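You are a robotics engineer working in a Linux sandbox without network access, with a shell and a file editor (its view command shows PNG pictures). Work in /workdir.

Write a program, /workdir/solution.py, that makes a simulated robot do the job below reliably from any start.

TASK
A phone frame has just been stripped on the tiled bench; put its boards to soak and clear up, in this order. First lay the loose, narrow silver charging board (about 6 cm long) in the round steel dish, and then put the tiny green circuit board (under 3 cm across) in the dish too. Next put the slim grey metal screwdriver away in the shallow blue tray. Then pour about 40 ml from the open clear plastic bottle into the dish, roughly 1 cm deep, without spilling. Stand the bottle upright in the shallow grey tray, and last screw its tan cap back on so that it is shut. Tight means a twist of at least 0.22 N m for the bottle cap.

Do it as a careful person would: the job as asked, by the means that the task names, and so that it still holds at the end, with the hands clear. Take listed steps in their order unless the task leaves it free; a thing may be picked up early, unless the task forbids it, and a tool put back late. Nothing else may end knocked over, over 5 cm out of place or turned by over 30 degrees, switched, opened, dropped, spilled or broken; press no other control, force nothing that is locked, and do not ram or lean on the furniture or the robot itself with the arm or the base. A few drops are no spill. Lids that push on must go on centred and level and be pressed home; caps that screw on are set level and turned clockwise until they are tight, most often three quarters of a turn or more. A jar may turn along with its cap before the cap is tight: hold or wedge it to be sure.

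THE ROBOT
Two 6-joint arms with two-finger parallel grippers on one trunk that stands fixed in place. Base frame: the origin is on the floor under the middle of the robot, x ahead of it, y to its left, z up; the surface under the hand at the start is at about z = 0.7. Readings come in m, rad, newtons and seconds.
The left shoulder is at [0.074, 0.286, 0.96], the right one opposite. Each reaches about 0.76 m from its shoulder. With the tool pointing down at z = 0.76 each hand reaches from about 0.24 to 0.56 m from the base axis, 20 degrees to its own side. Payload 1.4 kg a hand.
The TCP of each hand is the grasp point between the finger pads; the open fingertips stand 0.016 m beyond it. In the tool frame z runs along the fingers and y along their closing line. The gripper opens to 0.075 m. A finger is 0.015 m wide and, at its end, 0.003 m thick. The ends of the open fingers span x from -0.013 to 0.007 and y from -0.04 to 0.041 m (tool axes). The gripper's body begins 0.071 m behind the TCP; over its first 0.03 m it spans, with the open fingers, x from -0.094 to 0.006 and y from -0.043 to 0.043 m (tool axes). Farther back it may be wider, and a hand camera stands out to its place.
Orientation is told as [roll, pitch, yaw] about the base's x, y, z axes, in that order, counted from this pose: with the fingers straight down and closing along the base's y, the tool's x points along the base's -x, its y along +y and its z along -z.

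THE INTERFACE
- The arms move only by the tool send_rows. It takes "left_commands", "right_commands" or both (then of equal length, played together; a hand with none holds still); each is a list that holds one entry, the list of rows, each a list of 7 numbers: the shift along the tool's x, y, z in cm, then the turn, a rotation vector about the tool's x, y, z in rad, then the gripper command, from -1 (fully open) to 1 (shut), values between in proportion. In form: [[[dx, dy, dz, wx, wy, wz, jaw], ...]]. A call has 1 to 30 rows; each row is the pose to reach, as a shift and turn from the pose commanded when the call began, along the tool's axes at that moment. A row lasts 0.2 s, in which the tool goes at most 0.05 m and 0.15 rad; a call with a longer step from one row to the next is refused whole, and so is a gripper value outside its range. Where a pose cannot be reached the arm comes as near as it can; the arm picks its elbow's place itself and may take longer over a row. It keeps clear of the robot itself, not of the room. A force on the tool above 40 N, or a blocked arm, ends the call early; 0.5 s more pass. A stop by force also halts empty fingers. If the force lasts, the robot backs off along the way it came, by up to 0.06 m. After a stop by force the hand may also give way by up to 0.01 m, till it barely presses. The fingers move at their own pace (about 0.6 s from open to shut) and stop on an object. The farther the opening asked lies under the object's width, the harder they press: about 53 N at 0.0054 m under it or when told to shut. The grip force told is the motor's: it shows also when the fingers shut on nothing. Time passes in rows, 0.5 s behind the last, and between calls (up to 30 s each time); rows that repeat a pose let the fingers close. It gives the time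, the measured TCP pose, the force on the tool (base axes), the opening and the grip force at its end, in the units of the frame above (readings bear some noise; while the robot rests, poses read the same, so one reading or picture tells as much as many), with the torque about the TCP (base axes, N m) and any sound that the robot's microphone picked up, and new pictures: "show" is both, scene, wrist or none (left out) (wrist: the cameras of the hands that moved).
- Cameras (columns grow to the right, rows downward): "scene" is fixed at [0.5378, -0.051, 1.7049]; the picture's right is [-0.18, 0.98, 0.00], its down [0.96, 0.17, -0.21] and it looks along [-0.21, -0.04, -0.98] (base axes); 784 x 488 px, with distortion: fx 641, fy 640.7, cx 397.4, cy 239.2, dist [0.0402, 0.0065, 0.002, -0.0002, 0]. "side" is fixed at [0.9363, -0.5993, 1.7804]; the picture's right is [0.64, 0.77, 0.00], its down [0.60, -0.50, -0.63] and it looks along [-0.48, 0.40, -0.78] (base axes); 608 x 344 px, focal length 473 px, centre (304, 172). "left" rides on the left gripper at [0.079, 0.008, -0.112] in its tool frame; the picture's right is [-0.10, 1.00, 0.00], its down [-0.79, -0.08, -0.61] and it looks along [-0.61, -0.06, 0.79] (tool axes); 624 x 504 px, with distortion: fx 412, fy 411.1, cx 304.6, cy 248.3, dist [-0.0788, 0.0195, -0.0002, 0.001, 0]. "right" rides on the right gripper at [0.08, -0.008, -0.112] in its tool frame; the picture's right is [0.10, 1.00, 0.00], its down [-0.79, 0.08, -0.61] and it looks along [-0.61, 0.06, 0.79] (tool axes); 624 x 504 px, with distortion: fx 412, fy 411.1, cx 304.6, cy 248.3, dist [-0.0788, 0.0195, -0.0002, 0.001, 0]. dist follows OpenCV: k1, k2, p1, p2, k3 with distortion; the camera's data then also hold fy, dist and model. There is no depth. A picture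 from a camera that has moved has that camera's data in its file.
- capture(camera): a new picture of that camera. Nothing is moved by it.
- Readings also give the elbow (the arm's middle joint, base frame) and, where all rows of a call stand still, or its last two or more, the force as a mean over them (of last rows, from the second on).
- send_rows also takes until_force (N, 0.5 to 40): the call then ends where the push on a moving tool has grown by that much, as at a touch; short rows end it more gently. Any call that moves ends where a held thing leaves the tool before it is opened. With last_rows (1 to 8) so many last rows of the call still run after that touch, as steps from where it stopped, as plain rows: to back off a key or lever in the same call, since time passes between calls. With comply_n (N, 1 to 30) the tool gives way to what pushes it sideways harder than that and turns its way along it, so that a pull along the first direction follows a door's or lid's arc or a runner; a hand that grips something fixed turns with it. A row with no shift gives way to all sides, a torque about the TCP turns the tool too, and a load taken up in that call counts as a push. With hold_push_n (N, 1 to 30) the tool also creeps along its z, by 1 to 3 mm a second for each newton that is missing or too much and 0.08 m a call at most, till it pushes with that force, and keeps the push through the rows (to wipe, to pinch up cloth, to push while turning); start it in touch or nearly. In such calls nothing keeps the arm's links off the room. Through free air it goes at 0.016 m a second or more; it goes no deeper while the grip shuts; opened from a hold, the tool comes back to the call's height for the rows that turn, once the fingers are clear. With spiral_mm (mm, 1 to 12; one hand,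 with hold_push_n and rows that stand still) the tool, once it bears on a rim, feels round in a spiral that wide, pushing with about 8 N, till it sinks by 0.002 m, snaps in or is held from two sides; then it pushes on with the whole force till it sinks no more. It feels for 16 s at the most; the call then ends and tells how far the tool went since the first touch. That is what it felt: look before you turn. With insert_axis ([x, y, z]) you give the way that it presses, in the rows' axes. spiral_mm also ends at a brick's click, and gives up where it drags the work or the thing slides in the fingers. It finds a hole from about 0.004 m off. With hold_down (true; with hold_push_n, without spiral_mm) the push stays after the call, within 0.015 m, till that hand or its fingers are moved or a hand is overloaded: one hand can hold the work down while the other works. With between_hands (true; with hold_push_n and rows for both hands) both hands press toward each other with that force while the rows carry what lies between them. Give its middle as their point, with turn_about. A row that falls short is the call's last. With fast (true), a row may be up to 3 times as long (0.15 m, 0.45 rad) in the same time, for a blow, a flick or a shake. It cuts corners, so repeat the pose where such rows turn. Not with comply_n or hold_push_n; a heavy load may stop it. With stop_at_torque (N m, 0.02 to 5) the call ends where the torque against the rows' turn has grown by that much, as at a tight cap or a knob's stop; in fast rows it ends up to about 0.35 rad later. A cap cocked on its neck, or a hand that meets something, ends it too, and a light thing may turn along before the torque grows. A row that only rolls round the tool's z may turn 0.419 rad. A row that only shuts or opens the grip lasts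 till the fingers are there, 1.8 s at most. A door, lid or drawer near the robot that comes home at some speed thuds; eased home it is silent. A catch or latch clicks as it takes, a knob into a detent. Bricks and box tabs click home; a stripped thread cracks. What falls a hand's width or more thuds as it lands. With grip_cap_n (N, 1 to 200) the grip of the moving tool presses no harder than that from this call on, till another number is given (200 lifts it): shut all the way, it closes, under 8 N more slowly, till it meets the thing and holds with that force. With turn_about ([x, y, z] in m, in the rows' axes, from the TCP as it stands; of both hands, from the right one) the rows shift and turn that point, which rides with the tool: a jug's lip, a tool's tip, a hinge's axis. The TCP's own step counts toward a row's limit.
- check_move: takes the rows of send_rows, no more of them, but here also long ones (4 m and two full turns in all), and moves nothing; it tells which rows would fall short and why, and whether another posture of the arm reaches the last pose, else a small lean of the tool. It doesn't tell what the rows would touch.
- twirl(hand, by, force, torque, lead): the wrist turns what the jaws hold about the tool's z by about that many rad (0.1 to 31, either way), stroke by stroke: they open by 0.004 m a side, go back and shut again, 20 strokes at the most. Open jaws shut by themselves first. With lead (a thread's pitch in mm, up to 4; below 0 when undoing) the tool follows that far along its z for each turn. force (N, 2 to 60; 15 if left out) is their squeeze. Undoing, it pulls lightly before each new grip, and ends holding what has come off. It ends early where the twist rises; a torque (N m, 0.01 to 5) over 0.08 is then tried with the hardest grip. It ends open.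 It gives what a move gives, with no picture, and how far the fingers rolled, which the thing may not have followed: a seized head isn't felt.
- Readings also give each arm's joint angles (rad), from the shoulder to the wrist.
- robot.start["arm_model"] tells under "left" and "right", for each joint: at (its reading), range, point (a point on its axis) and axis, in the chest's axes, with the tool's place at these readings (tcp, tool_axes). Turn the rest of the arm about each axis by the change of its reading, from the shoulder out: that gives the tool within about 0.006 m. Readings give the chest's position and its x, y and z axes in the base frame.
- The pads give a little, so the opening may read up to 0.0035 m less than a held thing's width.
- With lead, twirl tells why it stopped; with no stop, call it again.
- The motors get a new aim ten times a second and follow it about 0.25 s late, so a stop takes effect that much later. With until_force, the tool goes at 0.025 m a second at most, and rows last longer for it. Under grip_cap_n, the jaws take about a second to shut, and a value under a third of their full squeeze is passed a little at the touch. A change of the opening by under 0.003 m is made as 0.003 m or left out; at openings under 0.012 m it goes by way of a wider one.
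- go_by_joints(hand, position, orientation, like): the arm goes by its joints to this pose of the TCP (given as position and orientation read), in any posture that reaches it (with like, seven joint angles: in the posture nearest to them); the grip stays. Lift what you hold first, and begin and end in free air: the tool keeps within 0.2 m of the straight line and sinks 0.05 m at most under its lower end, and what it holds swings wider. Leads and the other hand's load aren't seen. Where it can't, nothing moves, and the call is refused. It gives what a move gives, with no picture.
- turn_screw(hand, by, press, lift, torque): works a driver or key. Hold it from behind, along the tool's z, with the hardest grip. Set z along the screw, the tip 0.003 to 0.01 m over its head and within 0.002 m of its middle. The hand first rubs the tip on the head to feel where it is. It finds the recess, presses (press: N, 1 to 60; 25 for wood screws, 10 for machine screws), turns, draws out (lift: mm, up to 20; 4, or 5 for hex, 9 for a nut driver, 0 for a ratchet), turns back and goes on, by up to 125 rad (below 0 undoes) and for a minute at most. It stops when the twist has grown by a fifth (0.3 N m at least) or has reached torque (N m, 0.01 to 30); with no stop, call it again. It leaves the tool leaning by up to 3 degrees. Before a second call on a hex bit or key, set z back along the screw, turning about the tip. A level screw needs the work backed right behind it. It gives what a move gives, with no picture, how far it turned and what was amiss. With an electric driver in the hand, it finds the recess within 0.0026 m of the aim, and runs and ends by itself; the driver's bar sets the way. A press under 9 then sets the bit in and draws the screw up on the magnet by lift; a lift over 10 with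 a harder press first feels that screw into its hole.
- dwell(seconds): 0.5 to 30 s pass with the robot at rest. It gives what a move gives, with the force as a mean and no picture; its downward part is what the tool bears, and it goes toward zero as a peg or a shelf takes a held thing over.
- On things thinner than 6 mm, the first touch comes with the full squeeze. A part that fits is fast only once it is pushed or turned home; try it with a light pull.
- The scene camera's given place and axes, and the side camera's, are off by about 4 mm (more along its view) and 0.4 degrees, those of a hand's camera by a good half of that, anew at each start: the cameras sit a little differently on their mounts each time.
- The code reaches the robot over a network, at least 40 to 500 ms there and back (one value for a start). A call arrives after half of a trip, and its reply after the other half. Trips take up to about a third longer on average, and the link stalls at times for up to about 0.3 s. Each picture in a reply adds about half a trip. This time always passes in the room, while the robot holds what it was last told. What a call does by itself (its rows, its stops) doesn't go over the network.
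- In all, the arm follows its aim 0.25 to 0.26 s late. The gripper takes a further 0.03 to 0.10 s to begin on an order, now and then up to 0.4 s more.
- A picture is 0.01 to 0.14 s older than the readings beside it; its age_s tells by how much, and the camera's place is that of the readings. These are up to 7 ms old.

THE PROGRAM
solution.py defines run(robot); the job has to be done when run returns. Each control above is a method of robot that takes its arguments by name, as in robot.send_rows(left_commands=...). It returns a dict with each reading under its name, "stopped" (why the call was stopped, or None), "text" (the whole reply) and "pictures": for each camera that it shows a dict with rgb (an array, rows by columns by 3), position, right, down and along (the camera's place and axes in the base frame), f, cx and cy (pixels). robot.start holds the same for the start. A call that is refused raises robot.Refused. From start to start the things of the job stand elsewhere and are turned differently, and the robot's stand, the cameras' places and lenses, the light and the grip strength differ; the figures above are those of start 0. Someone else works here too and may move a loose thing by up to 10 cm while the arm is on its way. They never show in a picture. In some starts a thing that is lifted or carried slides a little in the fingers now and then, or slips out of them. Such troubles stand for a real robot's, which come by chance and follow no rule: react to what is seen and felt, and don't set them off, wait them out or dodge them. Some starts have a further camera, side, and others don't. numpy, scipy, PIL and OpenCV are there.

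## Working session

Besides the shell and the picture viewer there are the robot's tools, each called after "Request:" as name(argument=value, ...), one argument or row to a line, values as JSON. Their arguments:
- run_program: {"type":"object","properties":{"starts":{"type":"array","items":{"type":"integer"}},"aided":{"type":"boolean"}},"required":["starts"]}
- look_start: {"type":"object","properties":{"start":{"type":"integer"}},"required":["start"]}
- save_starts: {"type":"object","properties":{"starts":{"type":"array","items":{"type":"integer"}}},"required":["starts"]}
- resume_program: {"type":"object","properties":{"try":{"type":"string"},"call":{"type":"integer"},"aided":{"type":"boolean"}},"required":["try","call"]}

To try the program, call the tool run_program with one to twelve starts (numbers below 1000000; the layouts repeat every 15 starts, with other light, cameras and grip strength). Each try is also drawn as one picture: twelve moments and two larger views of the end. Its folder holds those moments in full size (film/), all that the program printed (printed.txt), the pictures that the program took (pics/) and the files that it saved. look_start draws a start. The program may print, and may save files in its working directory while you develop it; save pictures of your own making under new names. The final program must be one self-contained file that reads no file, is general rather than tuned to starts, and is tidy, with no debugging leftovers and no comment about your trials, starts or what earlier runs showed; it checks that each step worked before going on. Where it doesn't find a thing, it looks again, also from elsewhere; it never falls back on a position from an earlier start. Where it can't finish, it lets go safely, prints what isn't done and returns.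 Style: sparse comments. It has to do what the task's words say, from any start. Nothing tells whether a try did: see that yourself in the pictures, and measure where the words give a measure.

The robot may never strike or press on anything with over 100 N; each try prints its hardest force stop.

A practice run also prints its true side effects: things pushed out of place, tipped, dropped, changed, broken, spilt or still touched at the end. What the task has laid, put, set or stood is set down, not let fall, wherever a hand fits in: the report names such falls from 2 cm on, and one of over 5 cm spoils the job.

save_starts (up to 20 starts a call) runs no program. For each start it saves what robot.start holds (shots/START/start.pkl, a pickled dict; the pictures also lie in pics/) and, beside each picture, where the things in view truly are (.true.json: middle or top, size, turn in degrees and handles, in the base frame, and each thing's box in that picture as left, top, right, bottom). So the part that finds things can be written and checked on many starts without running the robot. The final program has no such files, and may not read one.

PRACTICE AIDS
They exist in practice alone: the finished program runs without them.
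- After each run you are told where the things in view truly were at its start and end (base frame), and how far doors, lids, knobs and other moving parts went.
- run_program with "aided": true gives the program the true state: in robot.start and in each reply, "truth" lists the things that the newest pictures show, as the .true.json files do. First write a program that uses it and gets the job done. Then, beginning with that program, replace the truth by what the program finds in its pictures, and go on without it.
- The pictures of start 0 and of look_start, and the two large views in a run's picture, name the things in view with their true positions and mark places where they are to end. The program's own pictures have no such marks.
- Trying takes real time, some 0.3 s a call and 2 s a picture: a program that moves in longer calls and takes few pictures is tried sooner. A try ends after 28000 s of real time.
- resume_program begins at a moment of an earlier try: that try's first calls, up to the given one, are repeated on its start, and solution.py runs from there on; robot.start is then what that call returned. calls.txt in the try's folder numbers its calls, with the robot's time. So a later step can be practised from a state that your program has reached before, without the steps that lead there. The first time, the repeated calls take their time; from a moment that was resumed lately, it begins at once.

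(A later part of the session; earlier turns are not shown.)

```bash
cd /workdir/dev; cat p_cap.py p_run.py xrun.py y5.py
```

```text
def next_try(misses):
    """The offset at which the cap most likely goes on, after it did not at these."""
    spots = np.c_[(*grid(*[np.arange(-0.004, 0.0041, 0.0004)] * 2), np.zeros(21 * 21))]
    odds = (1 + (norm(spots, axis=1) / 0.0012) ** 2) ** -2
    for miss in misses:
        odds *= 1 - 0.9 * np.exp(-(norm(spots - miss, axis=1) / 0.001) ** 4)
    return spots[((norm(spots[:, None] - spots, axis=2) < 0.0009) @ odds).argmax()]


class Capper(Pourer):
    """Screws the cap on, pressing the bottle onto the tray so that it resists the twist."""

    def places(self, arm, name, home):
        if home != "bottle":
            return super().places(arm, name, home)
        feet = self.things[home].foot[None]
        return feet + UP * (LIP[2] + 0.008), bearing(feet - arm.base), np.zeros(1), self.capping_strain(arm, feet)

    def on_axis(self, arm, point, roll, grasp):
        """The tool's pose that puts the grasp, a point in its own frame, there."""
        R = tool_axes(bearing(point - arm.base) + roll)
        return point - R @ grasp, R

    def sight_cap(self, arm):
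        """Picture the held cap over the bottle, and note where it sits in the fingers."""
        view = self.shoot(arm)
        foot = view.tcp + view.axes @ arm.hold.foot
        cap = Thing("cap", foot * [1, 1, 0], foot[2])
        if refine([view], cap, (12, 8, 4, 2.5)) < 12:
            raise Trouble("the cap does not sit as it was taken")
        arm.hold.foot = (cap.foot - view.tcp) @ view.axes * [1, 0, 1]
        return view

    def seat_cap(self, arm):
        """Line the cap up by two views at right angles, then try spots till it sinks over the neck."""
        mouth, misses = self.things["bottle"].foot + UP * LIP[2], []
        self.go(arm, *self.on_axis(arm, mouth + UP * 0.025, ROLLS[2], arm.hold.foot))
        mouth = self.look_at_bottle([self.sight_cap(arm)], 0.03) + UP * LIP[2]
        arm.line(*self.on_axis(arm, mouth + UP * 0.008, ROLLS[2], arm.hold.foot))
        views = [self.sight_cap(arm)]
        arm.line(*self.on_axis(arm, mouth + UP * 0.008, ROLLS[0], arm.hold.foot))
        views.append(self.sight_cap(arm))
        mouth = self.look_at_bottle(views, 0) + UP * LIP[2]
        for _ in range(8):
            p, R = self.on_axis(arm, mouth + next_try(misses), ROLLS[0], arm.hold.foot)
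            arm.settle(p + UP * 0.006, R, 0.0006)
            arm.line(p - UP * 0.007, R, step=0.002)
            here, frame = arm.pose()
            if here[2] < p[2] - 0.003:
                arm.line(p - UP * 0.015, R, step=0.003)
                if arm.pose()[0][2] < p[2] - 0.009:
                    return
            misses.append((here + frame @ arm.hold.foot - mouth) * [1, 1, 0])
            arm.line(p + UP * 0.006, R, step=0.004)
        raise Trouble("the cap does not go over the neck")

    def twist(self, arm, centre, grasp, rolls, push=0.0):
        arm.follow([arm.solve(*self.on_axis(arm, centre, roll, grasp)) for roll in rolls], push=push)
        return arm.value("moment")[2]

    def tighten(self, arm):
        """Turn the cap home in light strokes, and end under a push that makes the bottle resist enough."""
        grasp, arm.hold = arm.hold.foot, None
        self.finished.add("cap")
        arm.follow([arm.q] * 4, push=8)
        p, R = arm.pose()
        centre = p + R @ grasp
        self.twist(arm, centre, grasp, np.linspace(ROLLS[0], ROLLS[-1], 40), 10)
        for _ in range(3):
            p, R = arm.pose()
            centre[2], grasp = (p + R @ grasp)[2], grasp
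            arm.follow([arm.q] * 4)
            arm.grip(0.05)
            self.twist(arm, centre, grasp, np.linspace(ROLLS[-1], ROLLS[0], 30))
            arm.settle(*self.on_axis(arm, centre, ROLLS[0], grasp))
            arm.grip(0, rows=4, grip_cap_n=200)
            moments = []
            for roll in np.arange(ROLLS[0], ROLLS[-1], rad(-15)):
                moments.append(self.twist(arm, centre, grasp, roll - np.linspace(0, rad(15), 7)[1:], 26))
                if len(moments) > 2 and np.min(np.abs(moments[-3:])) > 0.27:
                    return True
        return False

    def close(self):
        if not self.holder():
            self.survey()
        if arm := self.fetch("cap", "bottle"):
            self.seat_cap(arm)
            tight = self.tighten(arm)
            arm.follow([arm.q] * 4)
            arm.grip(0.05)
            p, R = arm.pose()
            arm.line(p + HOVER, R, step=0.008)
            return tight


def work(job):
    steps = [("laying the charging board in the dish", job.stow, "charger", "dish"),
             ("putting the small board in the dish", job.stow, "chip", "dish"),
             ("putting the screwdriver in the blue tray", job.stow, "screwdriver", "blue tray"),
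             ("pouring 40 ml into the dish", job.pour),
             ("standing the bottle in the grey tray", job.stand),
             ("screwing the cap on", job.close)]
    try:
        job.survey()
        job.calibrate()
        while steps:
            job.persist(*steps[0][1:])
            steps.pop(0)
    except Trouble as trouble:
        print(f"Stopping: {trouble}. Not done: {'; '.join(step[0] for step in steps)}.")
    job.park(job.arms)


import pickle, time, traceback
deg = np.degrees
np.set_printoptions(precision=4, suppress=True, linewidth=160)
NAMES = {'bottle': 'alcohol bottle', 'blue tray': 'blue board tray', 'grey tray': 'grey scrap tray', 'cap': 'bottle cap', 'charger': 'charging board', 'chip': 'small circuit board', 'screwdriver': 'grey precision screwdriver', 'dish': 'steel alcohol dish', 'phone': 'stripped phone frame', 'can': 'empty red can'}
class Logged:
    def __init__(s, robot):
        s._r = robot; s.start = robot.start; s.Refused = robot.Refused; s.n = 0; s.truth = {}; s.t = 0; s.log = []; s.views = []; s.note(robot.start)
    def note(s, o):
        s.t = o.get('t', s.t)
        for t in o.get('truth', []) or []: s.truth[t['name']] = dict(t, at=s.n)
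    def __getattr__(s, name):
        def f(**k):
            o = getattr(s._r, name)(**k); s.n += 1; s.note(o); s.log.append((name, k, {a: b for a, b in o.items() if a != 'pictures'}))
            extra = [l for l in o['text'].split('\n') if not l.startswith(('t:', 'left_', 'right_', 'chest', 'left joints', 'right joints', 'taken', 'stops so far'))]
            if o.get('stopped') or extra: say(s, name, o.get('stopped'), extra)
            if name == 'capture': s.last = o['pictures'][k['camera']]
            return o
        return f
    def true(s, n):
        t = s.truth.get(NAMES[n])
        return None if t is None else np.array([*t['centre'][:2], rad(t['yaw'] + 90 * (n == 'charger'))])
NOTES = open('notes.txt', 'w')
def say(r, *a): print('[%d %.0fs]' % (r.n, r.t), *a, file=NOTES, flush=True)
def miss(r, th):
    t = r.true(th.name)
    if t is None: return '%s %s' % (th.pose[:2].round(3), deg(th.pose[2]).round())
    per = th.shape.period
    return 'err %s %s' % (((th.pose[:2] - t[:2]) * 1e3).round(1), deg((th.pose[2] - t[2] + per / 2) % per - per / 2).round() if per else '')
def spy(J, r):
    def keep(view, tag):
        r.views.append(dict(n=r.n, tag=tag, label=r.__dict__.get('label'), time=r.t, view=view, png=cv2.imencode('.png', r.last['rgb'][..., ::-1])[1], pic={k: v for k, v in r.last.items() if k != 'rgb'}, truth={k: dict(v) for k, v in r.truth.items()}, things={k: (t.pose.copy(), t.floor) for k, t in J.things.items()}))
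    def wrapm(name, after):
        if not hasattr(J, name): return
        f = getattr(J, name)
        def g(*a, **k):
            o = f(*a, **k); after(o, *a, **k); return o
        setattr(J, name, g)
    wrapm('shoot', lambda v, arm: keep(v, arm.hand))
    wrapm('overhead', lambda v: keep(v, 'scene'))
    def surveyed(o):
        bad = [n + ' ' + (miss(r, J.things[n]) if n in J.things else 'MISSING') for n in SHAPES if n not in J.finished and (n not in J.things or r.true(n) is not None and norm(J.things[n].pose[:2] - r.true(n)[:2]) > .012)]
        if bad and r.n > 5: say(r, 'survey', bad)
    wrapm('survey', surveyed)
    wrapm('calibrate', lambda o: say(r, 'calib', *[deg(a.offset).round(1) for a in J.arms], 'eye', *[((a.eye - a.told_eye) * 1e3).round(1) for a in J.arms], 'noise', np.sort([norm(d['view'].noise[:3]) * 1e3 for d in r.views[1:]])[-3:].round(1), len(r.views) - 1, miss(r, J.things['dish'])))
    wrapm('look', lambda th, arm, name, *a, **k: say(r, 'look', arm.hand, name, miss(r, th)))
    wrapm('look_at_bottle', lambda f, views, span: say(r, 'bottle', miss(r, J.things['bottle']), 'dz %.1f' % ((f[2] - J.things['bottle'].floor) * 1e3)))
    wrapm('drag', lambda o, *a: say(r, 'dragged', a))
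    wrapm('pick', lambda arm, *a: arm and say(r, 'picked', arm.hold.name, 'w', arm.width, 'lean', deg(np.arcsin(-arm.pose()[1][2, 0])).round()))
    return wrapm, keep
_ca = changed_area
def changed_area(a, b):
    o = _ca(a, b); print('   changed mm2', round(o * 1e6), file=NOTES); return o
def save(r):
    out = []
    for d in r.views:
        v = d.pop('view'); v.place(); d.update(t=v.t, R=v.R, free=cv2.imencode('.png', v.free)[1], tcp=getattr(v, 'tcp', None), axes=getattr(v, 'axes', None), width=getattr(v, 'width', None)); out.append(d)
    pickle.dump(out, open('views.pkl', 'wb')); pickle.dump(r.log, open('calls.pkl', 'wb')); pickle.dump(r.start, open('start.pkl', 'wb'))
def run(robot):
    r = Logged(robot)
    try: main(r)
    except Exception: traceback.print_exc(file=__import__('sys').stdout)
    finally: save(r)
def tt(r, *names): return [(n, r.truth[NAMES[n]]['centre'], r.truth[NAMES[n]].get('tilt'), r.truth[NAMES[n]]['yaw']) for n in names if NAMES[n] in r.truth and r.truth[NAMES[n]]['at'] == r.n]
def main(r):
    J = Capper(r); wrapm, keep = spy(J, r)
    def rel():
        c, b = r.truth[NAMES['cap']], r.truth[NAMES['bottle']]
        return 'cap-bottle', ((np.array(c['centre']) - b['centre']) * 1e3).round().tolist(), 'yaw b %s c-b %s' % (b['yaw'], (c['yaw'] - b['yaw']) % 360), 'tilts', c['tilt'], b['tilt']
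    def shot(arm, label):
        r.label = label; v = J.shoot(arm); r.label = None; return v
    global depth_in
    _d = depth_in
    def depth_in(*a):
        o = _d(*a); say(r, 'depth %.1f' % (o * 1e3), 'tilt %.1f' % deg(J.tilt)); return o
    def tw(m, arm, centre, grasp, rolls, push=0):
        if r.truth and push: shot(arm, 'twist'); say(r, 'twist %.0f push %d m %.2f F %s lag6 %.2f' % (deg(rolls[-1]), push, m, arm.value('contact_force'), deg(arm.aim - arm.q)[5]), *rel())
    wrapm('twist', tw)
    global next_try
    _n = next_try
    def next_try(m):
        o = _n(m); say(r, 'probe', (o[:2] * 1e3).round(1), 'missed', [(x[:2] * 1e3).round(1) for x in m[-1:]]); return o
    wrapm('seat_cap', lambda o, arm: r.truth and (shot(arm, 'seated'), say(r, 'seated', *rel(), (arm.hold.foot * 1e3).round(1))))
    wrapm('stand', lambda o: say(r, 'stood', tt(r, 'bottle', 'grey tray')))
    det = J.detect
    def detect(view, name, near=None, span=.03):
        o = det(view, name, near, span); t = r.true(name)
        if t is None or r.truth[NAMES[name]]['at'] != r.n or (near is not None and span < .1) or name in J.lifted and name not in J.things and J.before is not None and view.arm is None: return o
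        if o is None or norm(o.pose[:2] - t[:2]) > .03:
            say(r, 'HELPED', name, o and o.pose); o = Thing(name, t)
        return o
    if r.truth and HELP: J.detect = detect
    work(J)
HELP = True
```

```bash
cd /workdir/dev; cat p_plan.py p_job.py p_pour.py
```

```text
@functools.cache
def hand_balls(width):
    """Balls (x, y, z, radius) that cover the hand, in the tool's frame."""
    balls = [(0.079, 0, -0.112, 0.027), (0.035, 0, -0.125, 0.025)] + [(-0.044, 0, z, 0.04) for z in (-0.13, -0.18, -0.23)]
    balls += [(x, y, -0.083, 0.017) for x in np.linspace(-0.083, -0.005, 4) for y in np.linspace(-0.045, 0.045, 4)]
    for z, r in ((0.0145, 0.0015), (0.005, 0.002), (-0.005, 0.003), (-0.016, 0.004), (-0.03, 0.007), (-0.048, 0.01)):
        spine = np.linspace(0.76 * z - 0.016 + r, 0.0065 - r, 3)
        balls += [(x, side * (width / 2 + r), z, r) for x in spine for side in (-1, 1)]
    return np.array(balls)


def balls_of(arm):
    return np.vstack([hand_balls(round(arm.width, 3)), *([arm.hold.balls] if arm.hold else [])])


class Hold:
    """A thing in the hand, with its frame given in the tool's."""

    def __init__(self, thing, p, R):
        self.name, shape = thing.name, thing.shape
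        yaw = thing.pose[2] if shape.period else bearing(R[:, 1]) - np.pi / 2
        self.foot, self.axes = (thing.foot - p) @ R, R.T @ turn_about(UP, yaw)
        rings = np.vstack([shape.points[::4] + UP * z for z in np.linspace(0, shape.top, int(shape.top / 0.025) + 1)])
        self.balls = np.c_[self.foot + rings @ self.axes.T, np.zeros(len(rings))]

    def tool(self, foot, axes):
        R = axes @ self.axes.T
        return foot - R @ self.foot, R


# Centre, half size and corner radius of the robot's crossbar and shoulders, and of what bounds its work space.
BODY = [((0, 0, 0.833), (0.166, 0.6, 0.027), 0), *[((0.06, y, 0.9), (0.065, 0.065, 0.135), 0.065) for y in (-0.3, 0.3)]]
BOUNDS = [((1.15, 0, 1.23), (0.5, 1, 0.3), 0), ((0.5, 1.03, 1), (1, 0.5, 1), 0)]
HOVER = UP * 0.05
GAZE = np.array([-0.37, 0, 0.93])


class Room:
    """Where the things are, and how the arms get round them."""

    def __init__(self, robot):
        self.robot, self.arms = robot, [Arm(robot, hand) for hand in HANDS]
        self.things, self.parked, self.claims, self.berth = {}, set(), {}, 0.04
        self.random = np.random.default_rng(0)

    def other(self, arm):
        return self.arms[arm is self.arms[0]]

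    def distance_to(self, arm, points, postures=None):
        """How far the points are from the arm, its hand and its load, wherever it is or is about to be."""
        q, balls = np.array(postures or [arm.q, *self.claims.get(arm, [])]), balls_of(arm)
        p, R, _, P = arm.forward(q + arm.error(q))
        links = np.linspace(P[:, 1:4], P[:, 2:5], 8, axis=1).reshape(len(q), -1, 3)
        centres = np.hstack([p[:, None] + balls[:, :3] @ flip(R), links]).reshape(-1, 3) + arm.shift
        gaps, nearest = KDTree(centres).query(points)
        return gaps - np.tile(np.r_[balls[:, 3], [0.04] * links.shape[1]], len(q))[nearest]

    def clearance(self, arm, q, balls, skip=(), sink=0.0):
        """The least gap between the balls and anything; fingers and load may come nearer to the bench by sink."""
        centres, as_read = (p[..., None, :] + balls[:, :3] @ flip(R) for p, R in (arm.pose(q), arm.forward(q)[:2]))
        gaps = [centres[..., 2] - BENCH + sink * (balls[:, 3] < 0.012)]
        gaps += [prism(points - centre, *size) for points, boxes in ((as_read, BODY), (centres, BOUNDS)) for centre, *size in boxes]
        gaps += [thing.distance(centres) for name, thing in self.things.items() if name not in skip]
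        if self.other(arm) not in self.parked:
            gaps.append(self.distance_to(self.other(arm), centres) - 0.015)
        return (np.min(gaps, 0) - balls[:, 3]).min(-1)

    def strain(self, arm, p, R, balls, skip=(), shifts=(0 * HOVER, HOVER / 2, HOVER)):
        """A cost for each pose and its shifts that grows without bound near a joint's limit or an obstacle."""
        joints, margins = zip(*[arm.reach(p + shift, R) for shift in shifts])
        margin, gap = np.min(margins, 0) - 0.02, np.zeros(len(p))
        if margin.max() > 0:
            gap[margin > 0] = np.min([self.clearance(arm, q[margin > 0], balls, skip, 0.03) for q in joints], 0)
        return np.where(gap > 0, 0.04 / (abs(margin) + 0.01) + 0.004 / (abs(gap) + 0.0005), np.inf)

    def route(self, arm, goal, skip=()):
        """Two waypoints that lead clear of everything; a load stays low and near upright."""
        balls, best = balls_of(arm), np.linspace(arm.q, goal, 4)
        for spread in (0, 0.15, 0.4, 0.25, 0.1, *[0.8, 0.4, 0.2, 0.1, 0.05] * 3):
            noise = self.random.normal(size=(50 if spread else 1, 4, 6)) * np.array([[0], [1], [1], [0]])
            ways = best + noise * np.linspace(0, spread, len(noise))[:, None, None]
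            q = np.linspace(ways[:, :-1], ways[:, 1:], 12, axis=2).reshape(len(ways), -1, 6)
            p, R = arm.pose(q)
            gap = self.clearance(arm, q, balls, skip)
            wanted = np.min([gap[:, [end]] + 0.3 * norm(p - p[:, [end]], axis=2) for end in (0, -1)], 0).clip(max=self.berth)
            lack = np.maximum(wanted - gap, 0).max(1) + np.maximum(min(0.04, arm.slack(best).min()) - arm.slack(ways).min(1), 0)
            cost = 200 * lack + norm(np.diff(ways, axis=1), axis=2).sum(1)
            if arm.hold:
                upright = (R @ arm.hold.axes)[..., 2, 2]
                cost += 10 * p[..., 2].mean(1) + 20 * np.maximum(upright[:, [0, -1]].min(1) - 0.1 - upright.min(1), 0)
            best, lack = ways[cost.argmin()], lack[cost.argmin()]
            if lack < 0.001 and spread < 0.2:
                break
        if lack > self.berth / 2:
            raise Trouble(f"there is no clear way for the {arm.hand} arm")
        return best[1:]

    def go(self, arm, p, R, skip=()):
        if not self.claims:
            self.park([self.other(arm)])
        self.parked.discard(arm)
        arm.glide(self.route(arm, arm.solve(p, R), skip), 0.6 if arm.hold else 1)

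    def park(self, arms):
        self.claims = {}
        for arm in arms:
            if arm not in self.parked:
                p = arm.base + [0.19, 0.1 * np.sign(arm.base[1]), 1]
                arm.glide(self.route(arm, arm.solve(p, tool_axes(0.0))), 0.6 if arm.hold else 1)
                self.parked.add(arm)

    def lookouts(self, arm, points, nearest=0.2):
        """Random clear poses of the hand, and which of the points its camera sees from each."""
        aims, spread = self.random.choice(points, 1500), self.random.uniform
        yaw, (roll, side, lean) = bearing(aims - arm.base), rad(spread([-90, -20, -25], [90, 20, 55], (len(aims), 3))).T
        R = turn(heading(yaw) * side[:, None]) @ turn(heading(yaw - np.pi / 2) * lean[:, None]) @ tool_axes(yaw + roll)
        p = aims - R @ arm.eye - R @ GAZE * spread(nearest, 0.38, (len(aims), 1))
        q, margin = arm.reach(p, R)
        good = (margin > 0.12) & (self.clearance(arm, q, hand_balls(FULL_OPENING)) > self.berth + 0.01)
        p, R = p[good], R[good]
        x, y, z = np.moveaxis((points - (p + R @ arm.eye)[:, None]) @ R @ arm.lens, 2, 0)
        return p, R, (abs(x) < 0.65 * z) & (y > -0.52 * z) & (y < 0.12 * z) & (z < 0.45)


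# Spots to pinch a thing at are x, y, heading in degrees, width and cost. The chip is too thin for a leaning hand.
Grip = collections.namedtuple("Grip", "opening force leans spots")
LEANS = range(-32, 44, 4)
GRIPS = {"charger": Grip(0.034, 25, LEANS, [(0, 0, 0, 0.016, 0)]),
         "chip": Grip(0.043, 200, [0], [(0.012, 0, -10, 0.0235, 0.3), (0.012, 0, -3, 0.0235, 0), (0.012, 0, 4, 0.0235, 0.1)]),
         "screwdriver": Grip(0.028, 25, LEANS, [(-0.002, 0, 0, 0.008, 0)]),
         "cap": Grip(0.054, 25, [0], [(0, 0, angle, 0.032, 0) for angle in range(0, 180, 20)])}
FLOORS = {"dish": 0.004, "blue tray": 0.002, "grey tray": 0.002}
CARRY = UP * 0.04


class Tidier(Eyes):
    """Carries small things to where they belong."""

    def places(self, arm, name, home):
        """Foot, yaw, tilt and cost of each way to lay the thing in its home."""
        box = self.things[home]
        spots = [np.linspace(-0.03, 0.03, 3) * (home != "dish")] * 2
        x, y, yaw, tilt = grid(*map(np.unique, spots), rad(np.arange(0, 360, 10)), rad(range(-30, 31, 10) if name == "chip" else [0]))
        lift = FLOORS[home] + 0.0015 + (name == "chip") * (0.005 + 0.014 * abs(tilt))
        return box.carry(np.c_[x, y, lift]), yaw, tilt, 10 * np.hypot(x, y) + 2 * tilt ** 2

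    def waysides(self, home):
        """Free spots among the things, from which the arm nearer to the home could take over."""
        things, goal = list(self.things.values()), self.things[home].foot
        feet = self.random.dirichlet([0.3] * len(things), 400) @ [thing.foot for thing in things] * [1, 1, 0] + UP * BENCH
        feet = feet[np.all([thing.distance(feet) > 0.04 for thing in things], 0) & (norm(feet - goal, axis=1) < 0.25)][:40]
        spot, yaw = grid(range(len(feet)), rad(np.arange(0, 360, 20)))
        way = feet[spot] - min((arm.base + UP * BENCH for arm in self.arms), key=lambda base: norm(base - goal))
        return feet[spot] + UP * 0.0015, yaw, 0 * yaw, 20 * abs(norm(way, axis=1) - 0.36) + abs(np.sin(yaw - bearing(way)))

    def choose_place(self, arm, hold, width, feet, yaw, tilt, cost):
        p, R = hold.tool(feet, turn_about(UP, yaw) @ turn_about(hold.axes[1], tilt))
        balls = np.vstack([hand_balls(round(width + 0.009, 3)), hold.balls])
        cost = cost + self.strain(arm, p, R, balls, [hold.name], [0, CARRY / 2, CARRY])
        cost = cost + 0.1 * norm(arm.reach(p, R)[0] - arm.q, axis=1)
        return cost.min(), p[cost.argmin()], R[cost.argmin()]

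    def choose_grip(self, thing, places):
        """The cost, arm, tool pose and width of the easiest pinch from which one of the places is in reach."""
        grip = GRIPS[thing.name]
        kind, half_turn, lean = grid(range(len(grip.spots)), [0, np.pi], rad(grip.leans))
        x, y, angle, width, extra = np.array(grip.spots)[kind].T
        R = tool_axes(thing.pose[2] + rad(angle) + half_turn, lean)
        p, best = thing.carry(np.c_[x, y, 0 * x]) - fingertips(R, lean), (np.inf,)
        for arm, goals in zip(self.arms, places):
            cost = self.strain(arm, p, R, hand_balls(grip.opening), [thing.name]) + 4 * lean ** 2 + extra
            cost += 0.3 * norm(arm.reach(p + HOVER, R)[0] - arm.q, axis=1)
            for k in np.argsort(cost):
                if cost[k] < best[0]:
                    total = cost[k] + self.choose_place(arm, Hold(thing, p[k], R[k]), width[k], *goals)[0]
                    best = (total, arm, p[k], R[k], width[k]) if total < best[0] else best
        return best

    def best_grip(self, thing, home):
        best = self.choose_grip(thing, [self.places(arm, thing.name, home) for arm in self.arms])
        if len(best) == 1:
            cost, *rest = self.choose_grip(thing, [self.waysides(home)] * 2)
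            return cost + 5, *rest
        return best

    def drag(self, name, home):
        """Slide a thing that no hand can pinch to a better spot, under the closed fingertips."""
        thing, ways = self.things[name], []
        others = [other for other in self.things.values() if other is not thing]
        for shift in heading(rad(np.arange(0, 360, 30))) * 0.05:
            swept = np.linspace(0, shift, 6)[:, None] + thing.carry(thing.shape.points)
            gaps = np.min([other.distance(swept) for other in others], (0, 2))
            if gaps.min() >= min(gaps[0], 0.005):
                cost = self.best_grip(Thing(name, thing.pose + shift, thing.floor), home)[0]
                ways.append((min(cost, 20) + 20 * norm(thing.foot + shift - self.things[home].foot) - 20 * gaps[-1], shift))
        shift = min(ways, key=lambda way: way[0], default=(0, UP * 0))[1]
        yaw, lean = grid(rad(np.arange(0, 360, 15)), rad(LEANS))
        R = tool_axes(yaw, lean)
        p = thing.foot + UP * thing.shape.top - fingertips(R, lean)
        costs = [self.strain(arm, p, R, hand_balls(0), [name], [0, HOVER, shift, shift + HOVER]) + lean ** 2 for arm in self.arms]
        side, k = divmod(cheapest(np.ravel(costs), f"no hand can get at the {name}"), len(p))
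        arm, p, R = self.arms[side], p[k], R[k]
        arm.jaw = -0.2
        self.go(arm, p + HOVER, R)
        p = p - thing.foot + self.look(arm, name).foot
        arm.grip(0, grip_cap_n=15)
        arm.land(p, R, 3)
        arm.line(p + shift - UP * 0.002, R, step=0.004, push=3)
        arm.line(p + shift + HOVER, R, step=0.006)

    def pick(self, name, home):
        """The arm that has picked the thing up; None if it had to be dragged first."""
        grip = GRIPS[name]
        for looks in range(5):
            _, *best = self.best_grip(self.things[name], home)
            if not best:
                return self.drag(name, home)
            arm, p, R, width = best
            if looks and arm.is_near(p + HOVER, R):
                break
            arm.jaw = 1 - 2 * grip.opening / FULL_OPENING
            self.go(arm, p + HOVER, R)
            self.look(arm, name)
        else:
            raise Trouble(f"the {name} does not hold still")
        arm.land(p, R, 6)
        arm.grip(0, rows=4, grip_cap_n=grip.force)
        if not -0.006 < arm.width - width < 0.003:
            raise Trouble(f"the {name} is not between the fingers")
        arm.hold = Hold(self.things.pop(name), p, R)
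        self.lifted.add(name)
        arm.line(p + CARRY, R, step=0.006)
        return arm

    def fetch(self, name, home):
        """The arm that holds the thing and reaches its home; None if it has only been brought nearer."""
        arm = self.holder()
        if not arm:
            self.find(name)
            arm = self.pick(name, home)
        if not arm or np.isfinite(self.choose_place(arm, arm.hold, arm.width, *self.places(arm, name, home))[0]):
            return arm
        cost, p, R = self.choose_place(arm, arm.hold, arm.width, *self.waysides(home))
        cheapest(cost, f"there is no place in reach for the {name}")
        self.go(arm, p + CARRY, R)
        self.set_down(arm, p, R)

    def put(self, arm, home):
        for looks in range(5):
            cost, p, R = self.choose_place(arm, arm.hold, arm.width, *self.places(arm, arm.hold.name, home))
            cheapest(cost, f"the {home} is out of reach")
            if looks and arm.is_near(p + CARRY, R):
                return self.set_down(arm, p, R)
            self.go(arm, p + CARRY, R)
            self.look(arm, home)
        raise Trouble(f"the {home} does not hold still")

    def set_down(self, arm, p, R):
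        arm.settle(p + UP * 0.032, R, 0.0015, 3)
        arm.line(p, R, step=0.005)
        arm.grip(max(arm.width + 0.012, 0.019))
        arm.hold = None
        arm.line(p + HOVER, R, step=0.008)

    def holder(self):
        return next((arm for arm in self.arms if arm.hold), None)

    def recover(self):
        """After a mishap: let empty fingers open, and rise clear."""
        for arm in self.arms:
            if arm not in self.parked:
                if not arm.holds:
                    arm.hold = None
                    arm.grip(min(arm.width + 0.012, FULL_OPENING))
                for shift in (CARRY, [0.02, 0, 0], CARRY):
                    p, R = arm.pose()
                    with contextlib.suppress(Trouble):
                        if p[2] < BENCH + 0.045:
                            arm.line(p + shift, R, step=0.01)

    def persist(self, step, *arguments, tries=10):
        """Repeat a step till it reports success."""
        for _ in range(tries):
            try:
                if step(*arguments):
                    return
            except Trouble as trouble:
                print(f"Trying again: {trouble}.")
                self.recover()
        raise Trouble("it would not work after several tries")

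    def stow(self, name, home):
        """One try at getting the thing into its home; tells whether it is seen to lie there."""
        if not self.holder():
            self.need(home)
            if name not in self.lifted:
                self.before = self.interior(home)
            elif changed_area(self.before, self.interior(home)) > 0.25 * cv2.contourArea(np.float32(SHAPES[name].outline)):
                self.finished.add(name)
                self.things.pop(name, None)
                return True
        if arm := self.fetch(name, home):
            self.put(arm, home)

    def interior(self, home):
        """The floor of a dish or tray in the last overhead picture, in cells of a millimetre."""
        box = self.things[home]
        half = box.shape.outline.max(0) - 0.01
        x, y = np.meshgrid(*(np.arange(-size, size, 0.001) for size in half))
        cells = self.latest.sample(self.latest.project(box.carry(np.dstack([x, y, 0 * x + 0.005]))))
        return cells * (bool(box.shape.period) | (np.hypot(x, y) < half[0]))[..., None]


def changed_area(before, after):
    change = cv2.GaussianBlur(norm(after - before - np.median(after - before, (0, 1)), axis=2), (0, 0), 1.5)
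    return (change > 0.12).sum() * 1e-6


def fingertips(R, lean):
    """The way from the TCP to where the leaning fingertips touch the bench."""
    return R[..., 0] * np.clip(0.02 * lean, -0.004, 0.004)[:, None] + R[..., 2] * 0.016


LIP = np.array([0.012, 0, 0.156])
TILTS, LIP_HEIGHTS = rad([60, 75, 85, 95, 105, 118]), [0.135, 0.095, 0.074, 0.066, 0.064, 0.064]
ROLLS = rad([100, 50, 0, -50, -100])
BACK_OFF = 0.09
DOSE, ML_PER_M = 41, 4350
ML_PER_DEGREE = rad([96, 100, 104, 108, 118]), [12, 8.5, 5.5, 3.5, 1.5]


def depth_in(dish, before, after):
    """The depth up to which the dish's far wall has turned bluer; 0 if no such edge shows."""
    heights = np.arange(0.002, 0.026, 0.00025)
    z, around = np.meshgrid(heights, np.linspace(-0.7, 0.7, 60), indexing="ij")
    wall = heading(bearing(dish.foot - after.t) + around) * (0.0368 + 0.18 * z)[..., None] + UP * z[..., None]
    pixels = after.project(dish.foot + wall)
    bluer = np.median((after.sample(pixels) - before.sample(pixels))[..., 1], 1)
    steps = np.correlate(bluer, np.repeat([0.1, -0.1], 10), "valid")
    return max(heights[steps.argmax() + 10] - FLOORS["dish"], 0) * (steps.max() > 0.025)


class Pourer(Tidier):
    """Pours with one hand while the other hand's camera watches the level."""

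    def __init__(self, robot):
        super().__init__(robot)
        self.poured, self.tilt = 0, rad(88)

    def tilted(self, hold, tilt, toward, spin):
        """The tool's pose that keeps the bottle's lip over the dish."""
        frame = turn_about(UP, toward) @ turn_about([0, 1.0, 0], tilt)
        lip = self.things["dish"].foot + UP * np.interp(tilt, TILTS, LIP_HEIGHTS) - heading(toward) * 0.008
        return hold.tool(lip - frame @ LIP, frame @ turn_about(UP, spin))

    def choose_pour(self, arm, hold):
        toward, spin = grid(rad(np.arange(0, 360, 10)), rad(np.arange(-100, 101, 10)))
        balls = np.vstack([hand_balls(0.07), hold.balls])
        cost = 0.4 * abs(spin) + np.mean([self.strain(arm, *self.tilted(hold, tilt, toward, spin), balls, ["bottle"], [0])
                                          for tilt in TILTS], 0)
        return cost.min(), toward[cost.argmin()], spin[cost.argmin()]

    def capping_strain(self, arm, feet):
        return np.mean([self.strain(arm, feet + UP * LIP[2], tool_axes(bearing(feet - arm.base) + roll), hand_balls(0.04), ["bottle", "cap"])
                        for roll in ROLLS], 0)

    def choose_stand(self, arm, hold):
        """Where in the grey tray the bottle can be stood, let go of, and capped from above."""
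        x, y = grid(np.linspace(-0.04, 0.04, 5), [-0.01, 0, 0.01])
        feet = self.things["grey tray"].carry(np.c_[x, y, 0 * x + FLOORS["grey tray"]])
        spot, yaw = grid(range(len(x)), rad(np.arange(0, 360, 10)))
        p, R = hold.tool(feet[spot], turn_about(UP, yaw))
        cost = (5 * abs(x) + 20 * abs(y) + 2 * np.min([self.capping_strain(each, feet) for each in self.arms], 0))[spot]
        cost += self.strain(arm, p, R, hand_balls(FULL_OPENING), ["bottle"], [0, CARRY, -R[:, :, 2] * BACK_OFF])
        return cost.min(), p[cost.argmin()], R[cost.argmin()]

    def choose_clasp(self, bottle):
        """The arm and tool pose for taking the bottle by its sides."""
        least, best = np.inf, None
        for arm, lean, height in itertools.product(self.arms, rad([58, 65]), (0.075, 0.085)):
            yaw = bearing(bottle.foot - arm.base) + rad(np.arange(-60, 61, 5))
            p, R = np.tile(bottle.foot + UP * height, (len(yaw), 1)), tool_axes(yaw, lean)
            cost = self.strain(arm, p, R, hand_balls(FULL_OPENING), ["bottle"], [0, UP * 0.015, -R[:, :, 2] * BACK_OFF])
            k = (cost + 0.3 * norm(arm.reach(p, R)[0] - arm.q, axis=1) + 0.3 * abs(yaw - yaw.mean())).argmin()
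            if cost[k] < least:
                hold = Hold(bottle, p[k], R[k])
                total = cost[k] + self.choose_pour(arm, hold)[0] + self.choose_stand(arm, hold)[0]
                least, best = (total, (arm, p[k], R[k], hold)) if total < least else (least, best)
        if not best:
            raise Trouble("no hand can get at the bottle")
        return best

    def look_at_bottle(self, views, span):
        """Fit the bottle's outline from first guesses up to span round its last place."""
        old, shifts = self.things.pop("bottle"), np.arange(-span, span + 1e-6, 0.01)
        guesses = [Thing("bottle", old.pose + [x, y, 0], old.floor) for x in shifts for y in shifts]
        counts = [refine(views, guess, (12, 6, 2.5), 0.002) for guess in guesses]
        if max(counts) < 70 * len(views):
            self.mistakes.append(("bottle", old.pose[:2]))
            raise Trouble("the bottle is not where it was seen")
        found = guesses[np.argmax(counts)]
        self.things["bottle"] = Thing("bottle", found.pose, old.floor)
        return found.foot

    def take_bottle(self):
        self.need("bottle", "dish", "grey tray")
        arm, p, R, hold = self.choose_clasp(self.things["bottle"])
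        arm.jaw, back = -1.0, -R[:, 2] * BACK_OFF
        self.go(arm, p + back, R)
        for share, span in ((1, 0.03), (0.7, 0.01)):
            arm.line(p + back * share, R)
            self.look_at_bottle([self.shoot(arm)], span)
            p = self.things["bottle"].foot - R @ hold.foot
            arm.line(p + back * share, R)
        arm.settle(p + back * 0.6, R, 0.0006)
        arm.line(p, R, step=0.005)
        arm.grip(0, rows=4, grip_cap_n=200)
        if not 0.06 < arm.width < 0.072:
            raise Trouble("the bottle is not between the fingers")
        arm.hold = Hold(self.things.pop("bottle"), *arm.pose())
        arm.line(p + UP * 0.015, R, step=0.004)
        arm.line(p + UP * 0.015 + back / 2, R, step=0.008)
        return arm

    def choose_watch(self, arm, pourer):
        """A pose from which the free hand sees the dish's far wall, low enough for the liquid to show."""
        dish = self.things["dish"]
        yaw, roll, slope, distance = grid(rad(np.arange(0, 360, 15)), rad(np.arange(-90, 91, 30)), rad([30, 37, 44, 52]), [0.22, 0.27, 0.33])
        sight = heading(yaw) * np.cos(slope)[:, None] - UP * np.sin(slope)[:, None]
        R = turn(sight * roll[:, None]) @ tool_axes(yaw, np.arccos(-GAZE[0]) - slope)
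        eyes = dish.foot + UP * 0.02 - sight * distance[:, None]
        p = eyes - R @ arm.eye
        cost = self.strain(arm, p, R, hand_balls(FULL_OPENING), shifts=[0]) + 6 * distance + 2 * slope + 0.1 * abs(roll)
        rays = np.linspace(dish.foot + UP * 0.012 + heading(yaw + np.array([[-0.7], [0], [0.7]])) * 0.038, eyes, 30)
        gaps = [thing.distance(rays) for thing in self.things.values() if thing is not dish]
        gaps.append(self.distance_to(pourer, rays, self.claims[pourer][:1]) - 0.007)
        cost = np.where(np.min(gaps, (0, 1, 2)) > 0, cost + 0.1 / (p[:, 0] - 0.16).clip(1e-3), np.inf)
        k = cheapest(cost, "the free hand cannot watch the dish")
        return p[k], R[k]

    def prepare_pour(self, arm):
        watcher = self.other(arm)
        for _ in range(3):
            dish, (cost, *way) = self.things["dish"], self.choose_pour(arm, arm.hold)
            cheapest(cost, "the dish is out of the bottle's reach")
            self.claims = {arm: [arm.solve(*self.tilted(arm.hold, tilt, *way)) for tilt in TILTS]}
            watcher.jaw = -1.0
            self.go(watcher, *self.choose_watch(watcher, arm))
            if norm(self.look(watcher, "dish").foot - dish.foot) < 0.012:
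                self.go(arm, *self.tilted(arm.hold, TILTS[0], *way))
                return way
        raise Trouble("the dish does not hold still")

    def watch(self, arm):
        view, dish = self.shoot(arm), self.things["dish"]
        seen = Thing("dish", dish.pose)
        if refine([view], seen, (6, 4, 2.5)) < 25 or norm(seen.foot - dish.foot) > 0.008:
            raise Trouble("the dish is no longer under the bottle")
        return view

    def pour(self):
        """Let out a little at a time, tilting back in between, since only still liquid shows its level."""
        arm = self.holder() or self.take_bottle()
        if "dish" not in self.things:
            self.need("dish")
        way, watcher = self.prepare_pour(arm), self.other(arm)
        empty = self.watch(watcher)
        while self.poured < DOSE - 3:
            if self.tilt >= TILTS[-1]:
                raise Trouble("the bottle is empty")
            step = min(24, DOSE - self.poured)
            self.tilt = min(self.tilt + rad(step / np.interp(self.tilt, *ML_PER_DEGREE)), TILTS[-1])
            tilts = self.tilt - (self.tilt - TILTS[0]) * np.linspace(1, 0, 26) ** 2
            path = [arm.solve(*self.tilted(arm.hold, tilt, *way)) for tilt in tilts]
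            arm.follow(path)
            self.robot.dwell(seconds=3)
            arm.follow(path[::-2] + path[:1])
            self.robot.dwell(seconds=1.5)
            seen = depth_in(self.things["dish"], empty, self.watch(watcher)) * ML_PER_M
            self.poured = seen or self.poured and self.poured + step
        self.claims = {}
        return True

    def stand(self):
        arm = self.holder() or self.take_bottle()
        for _ in range(2):
            cost, p, R = self.choose_stand(arm, arm.hold)
            cheapest(cost, "the grey tray is out of the bottle's reach")
            self.go(arm, p + CARRY, R)
            view, tray = self.overhead(), self.things["grey tray"].foot[:2]
            scores, poses = view.scores("grey tray", tray - 0.11, tray + 0.11, view.free)
            if norm(poses[scores.argmax(), :2] - tray) < 0.012:
                break
            self.need("grey tray")
        else:
            self.go(arm, p + CARRY, R)
        arm.line(p + UP * 0.015, R, step=0.008)
        arm.settle(p + UP * 0.015, R)
        arm.line(p, R, step=0.003, push=2)
        arm.grip(FULL_OPENING)
        (p, R), hold, arm.hold = arm.pose(), arm.hold, None
        self.things["bottle"] = Thing("bottle", (p + R @ hold.foot) * [1, 1, 0], BENCH + FLOORS["grey tray"])
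        arm.line(p - R[:, 2] * BACK_OFF, R, step=0.006)
        self.look_at_bottle([self.shoot(arm)], 0.01)
        self.finished.add("bottle")
        return True
```

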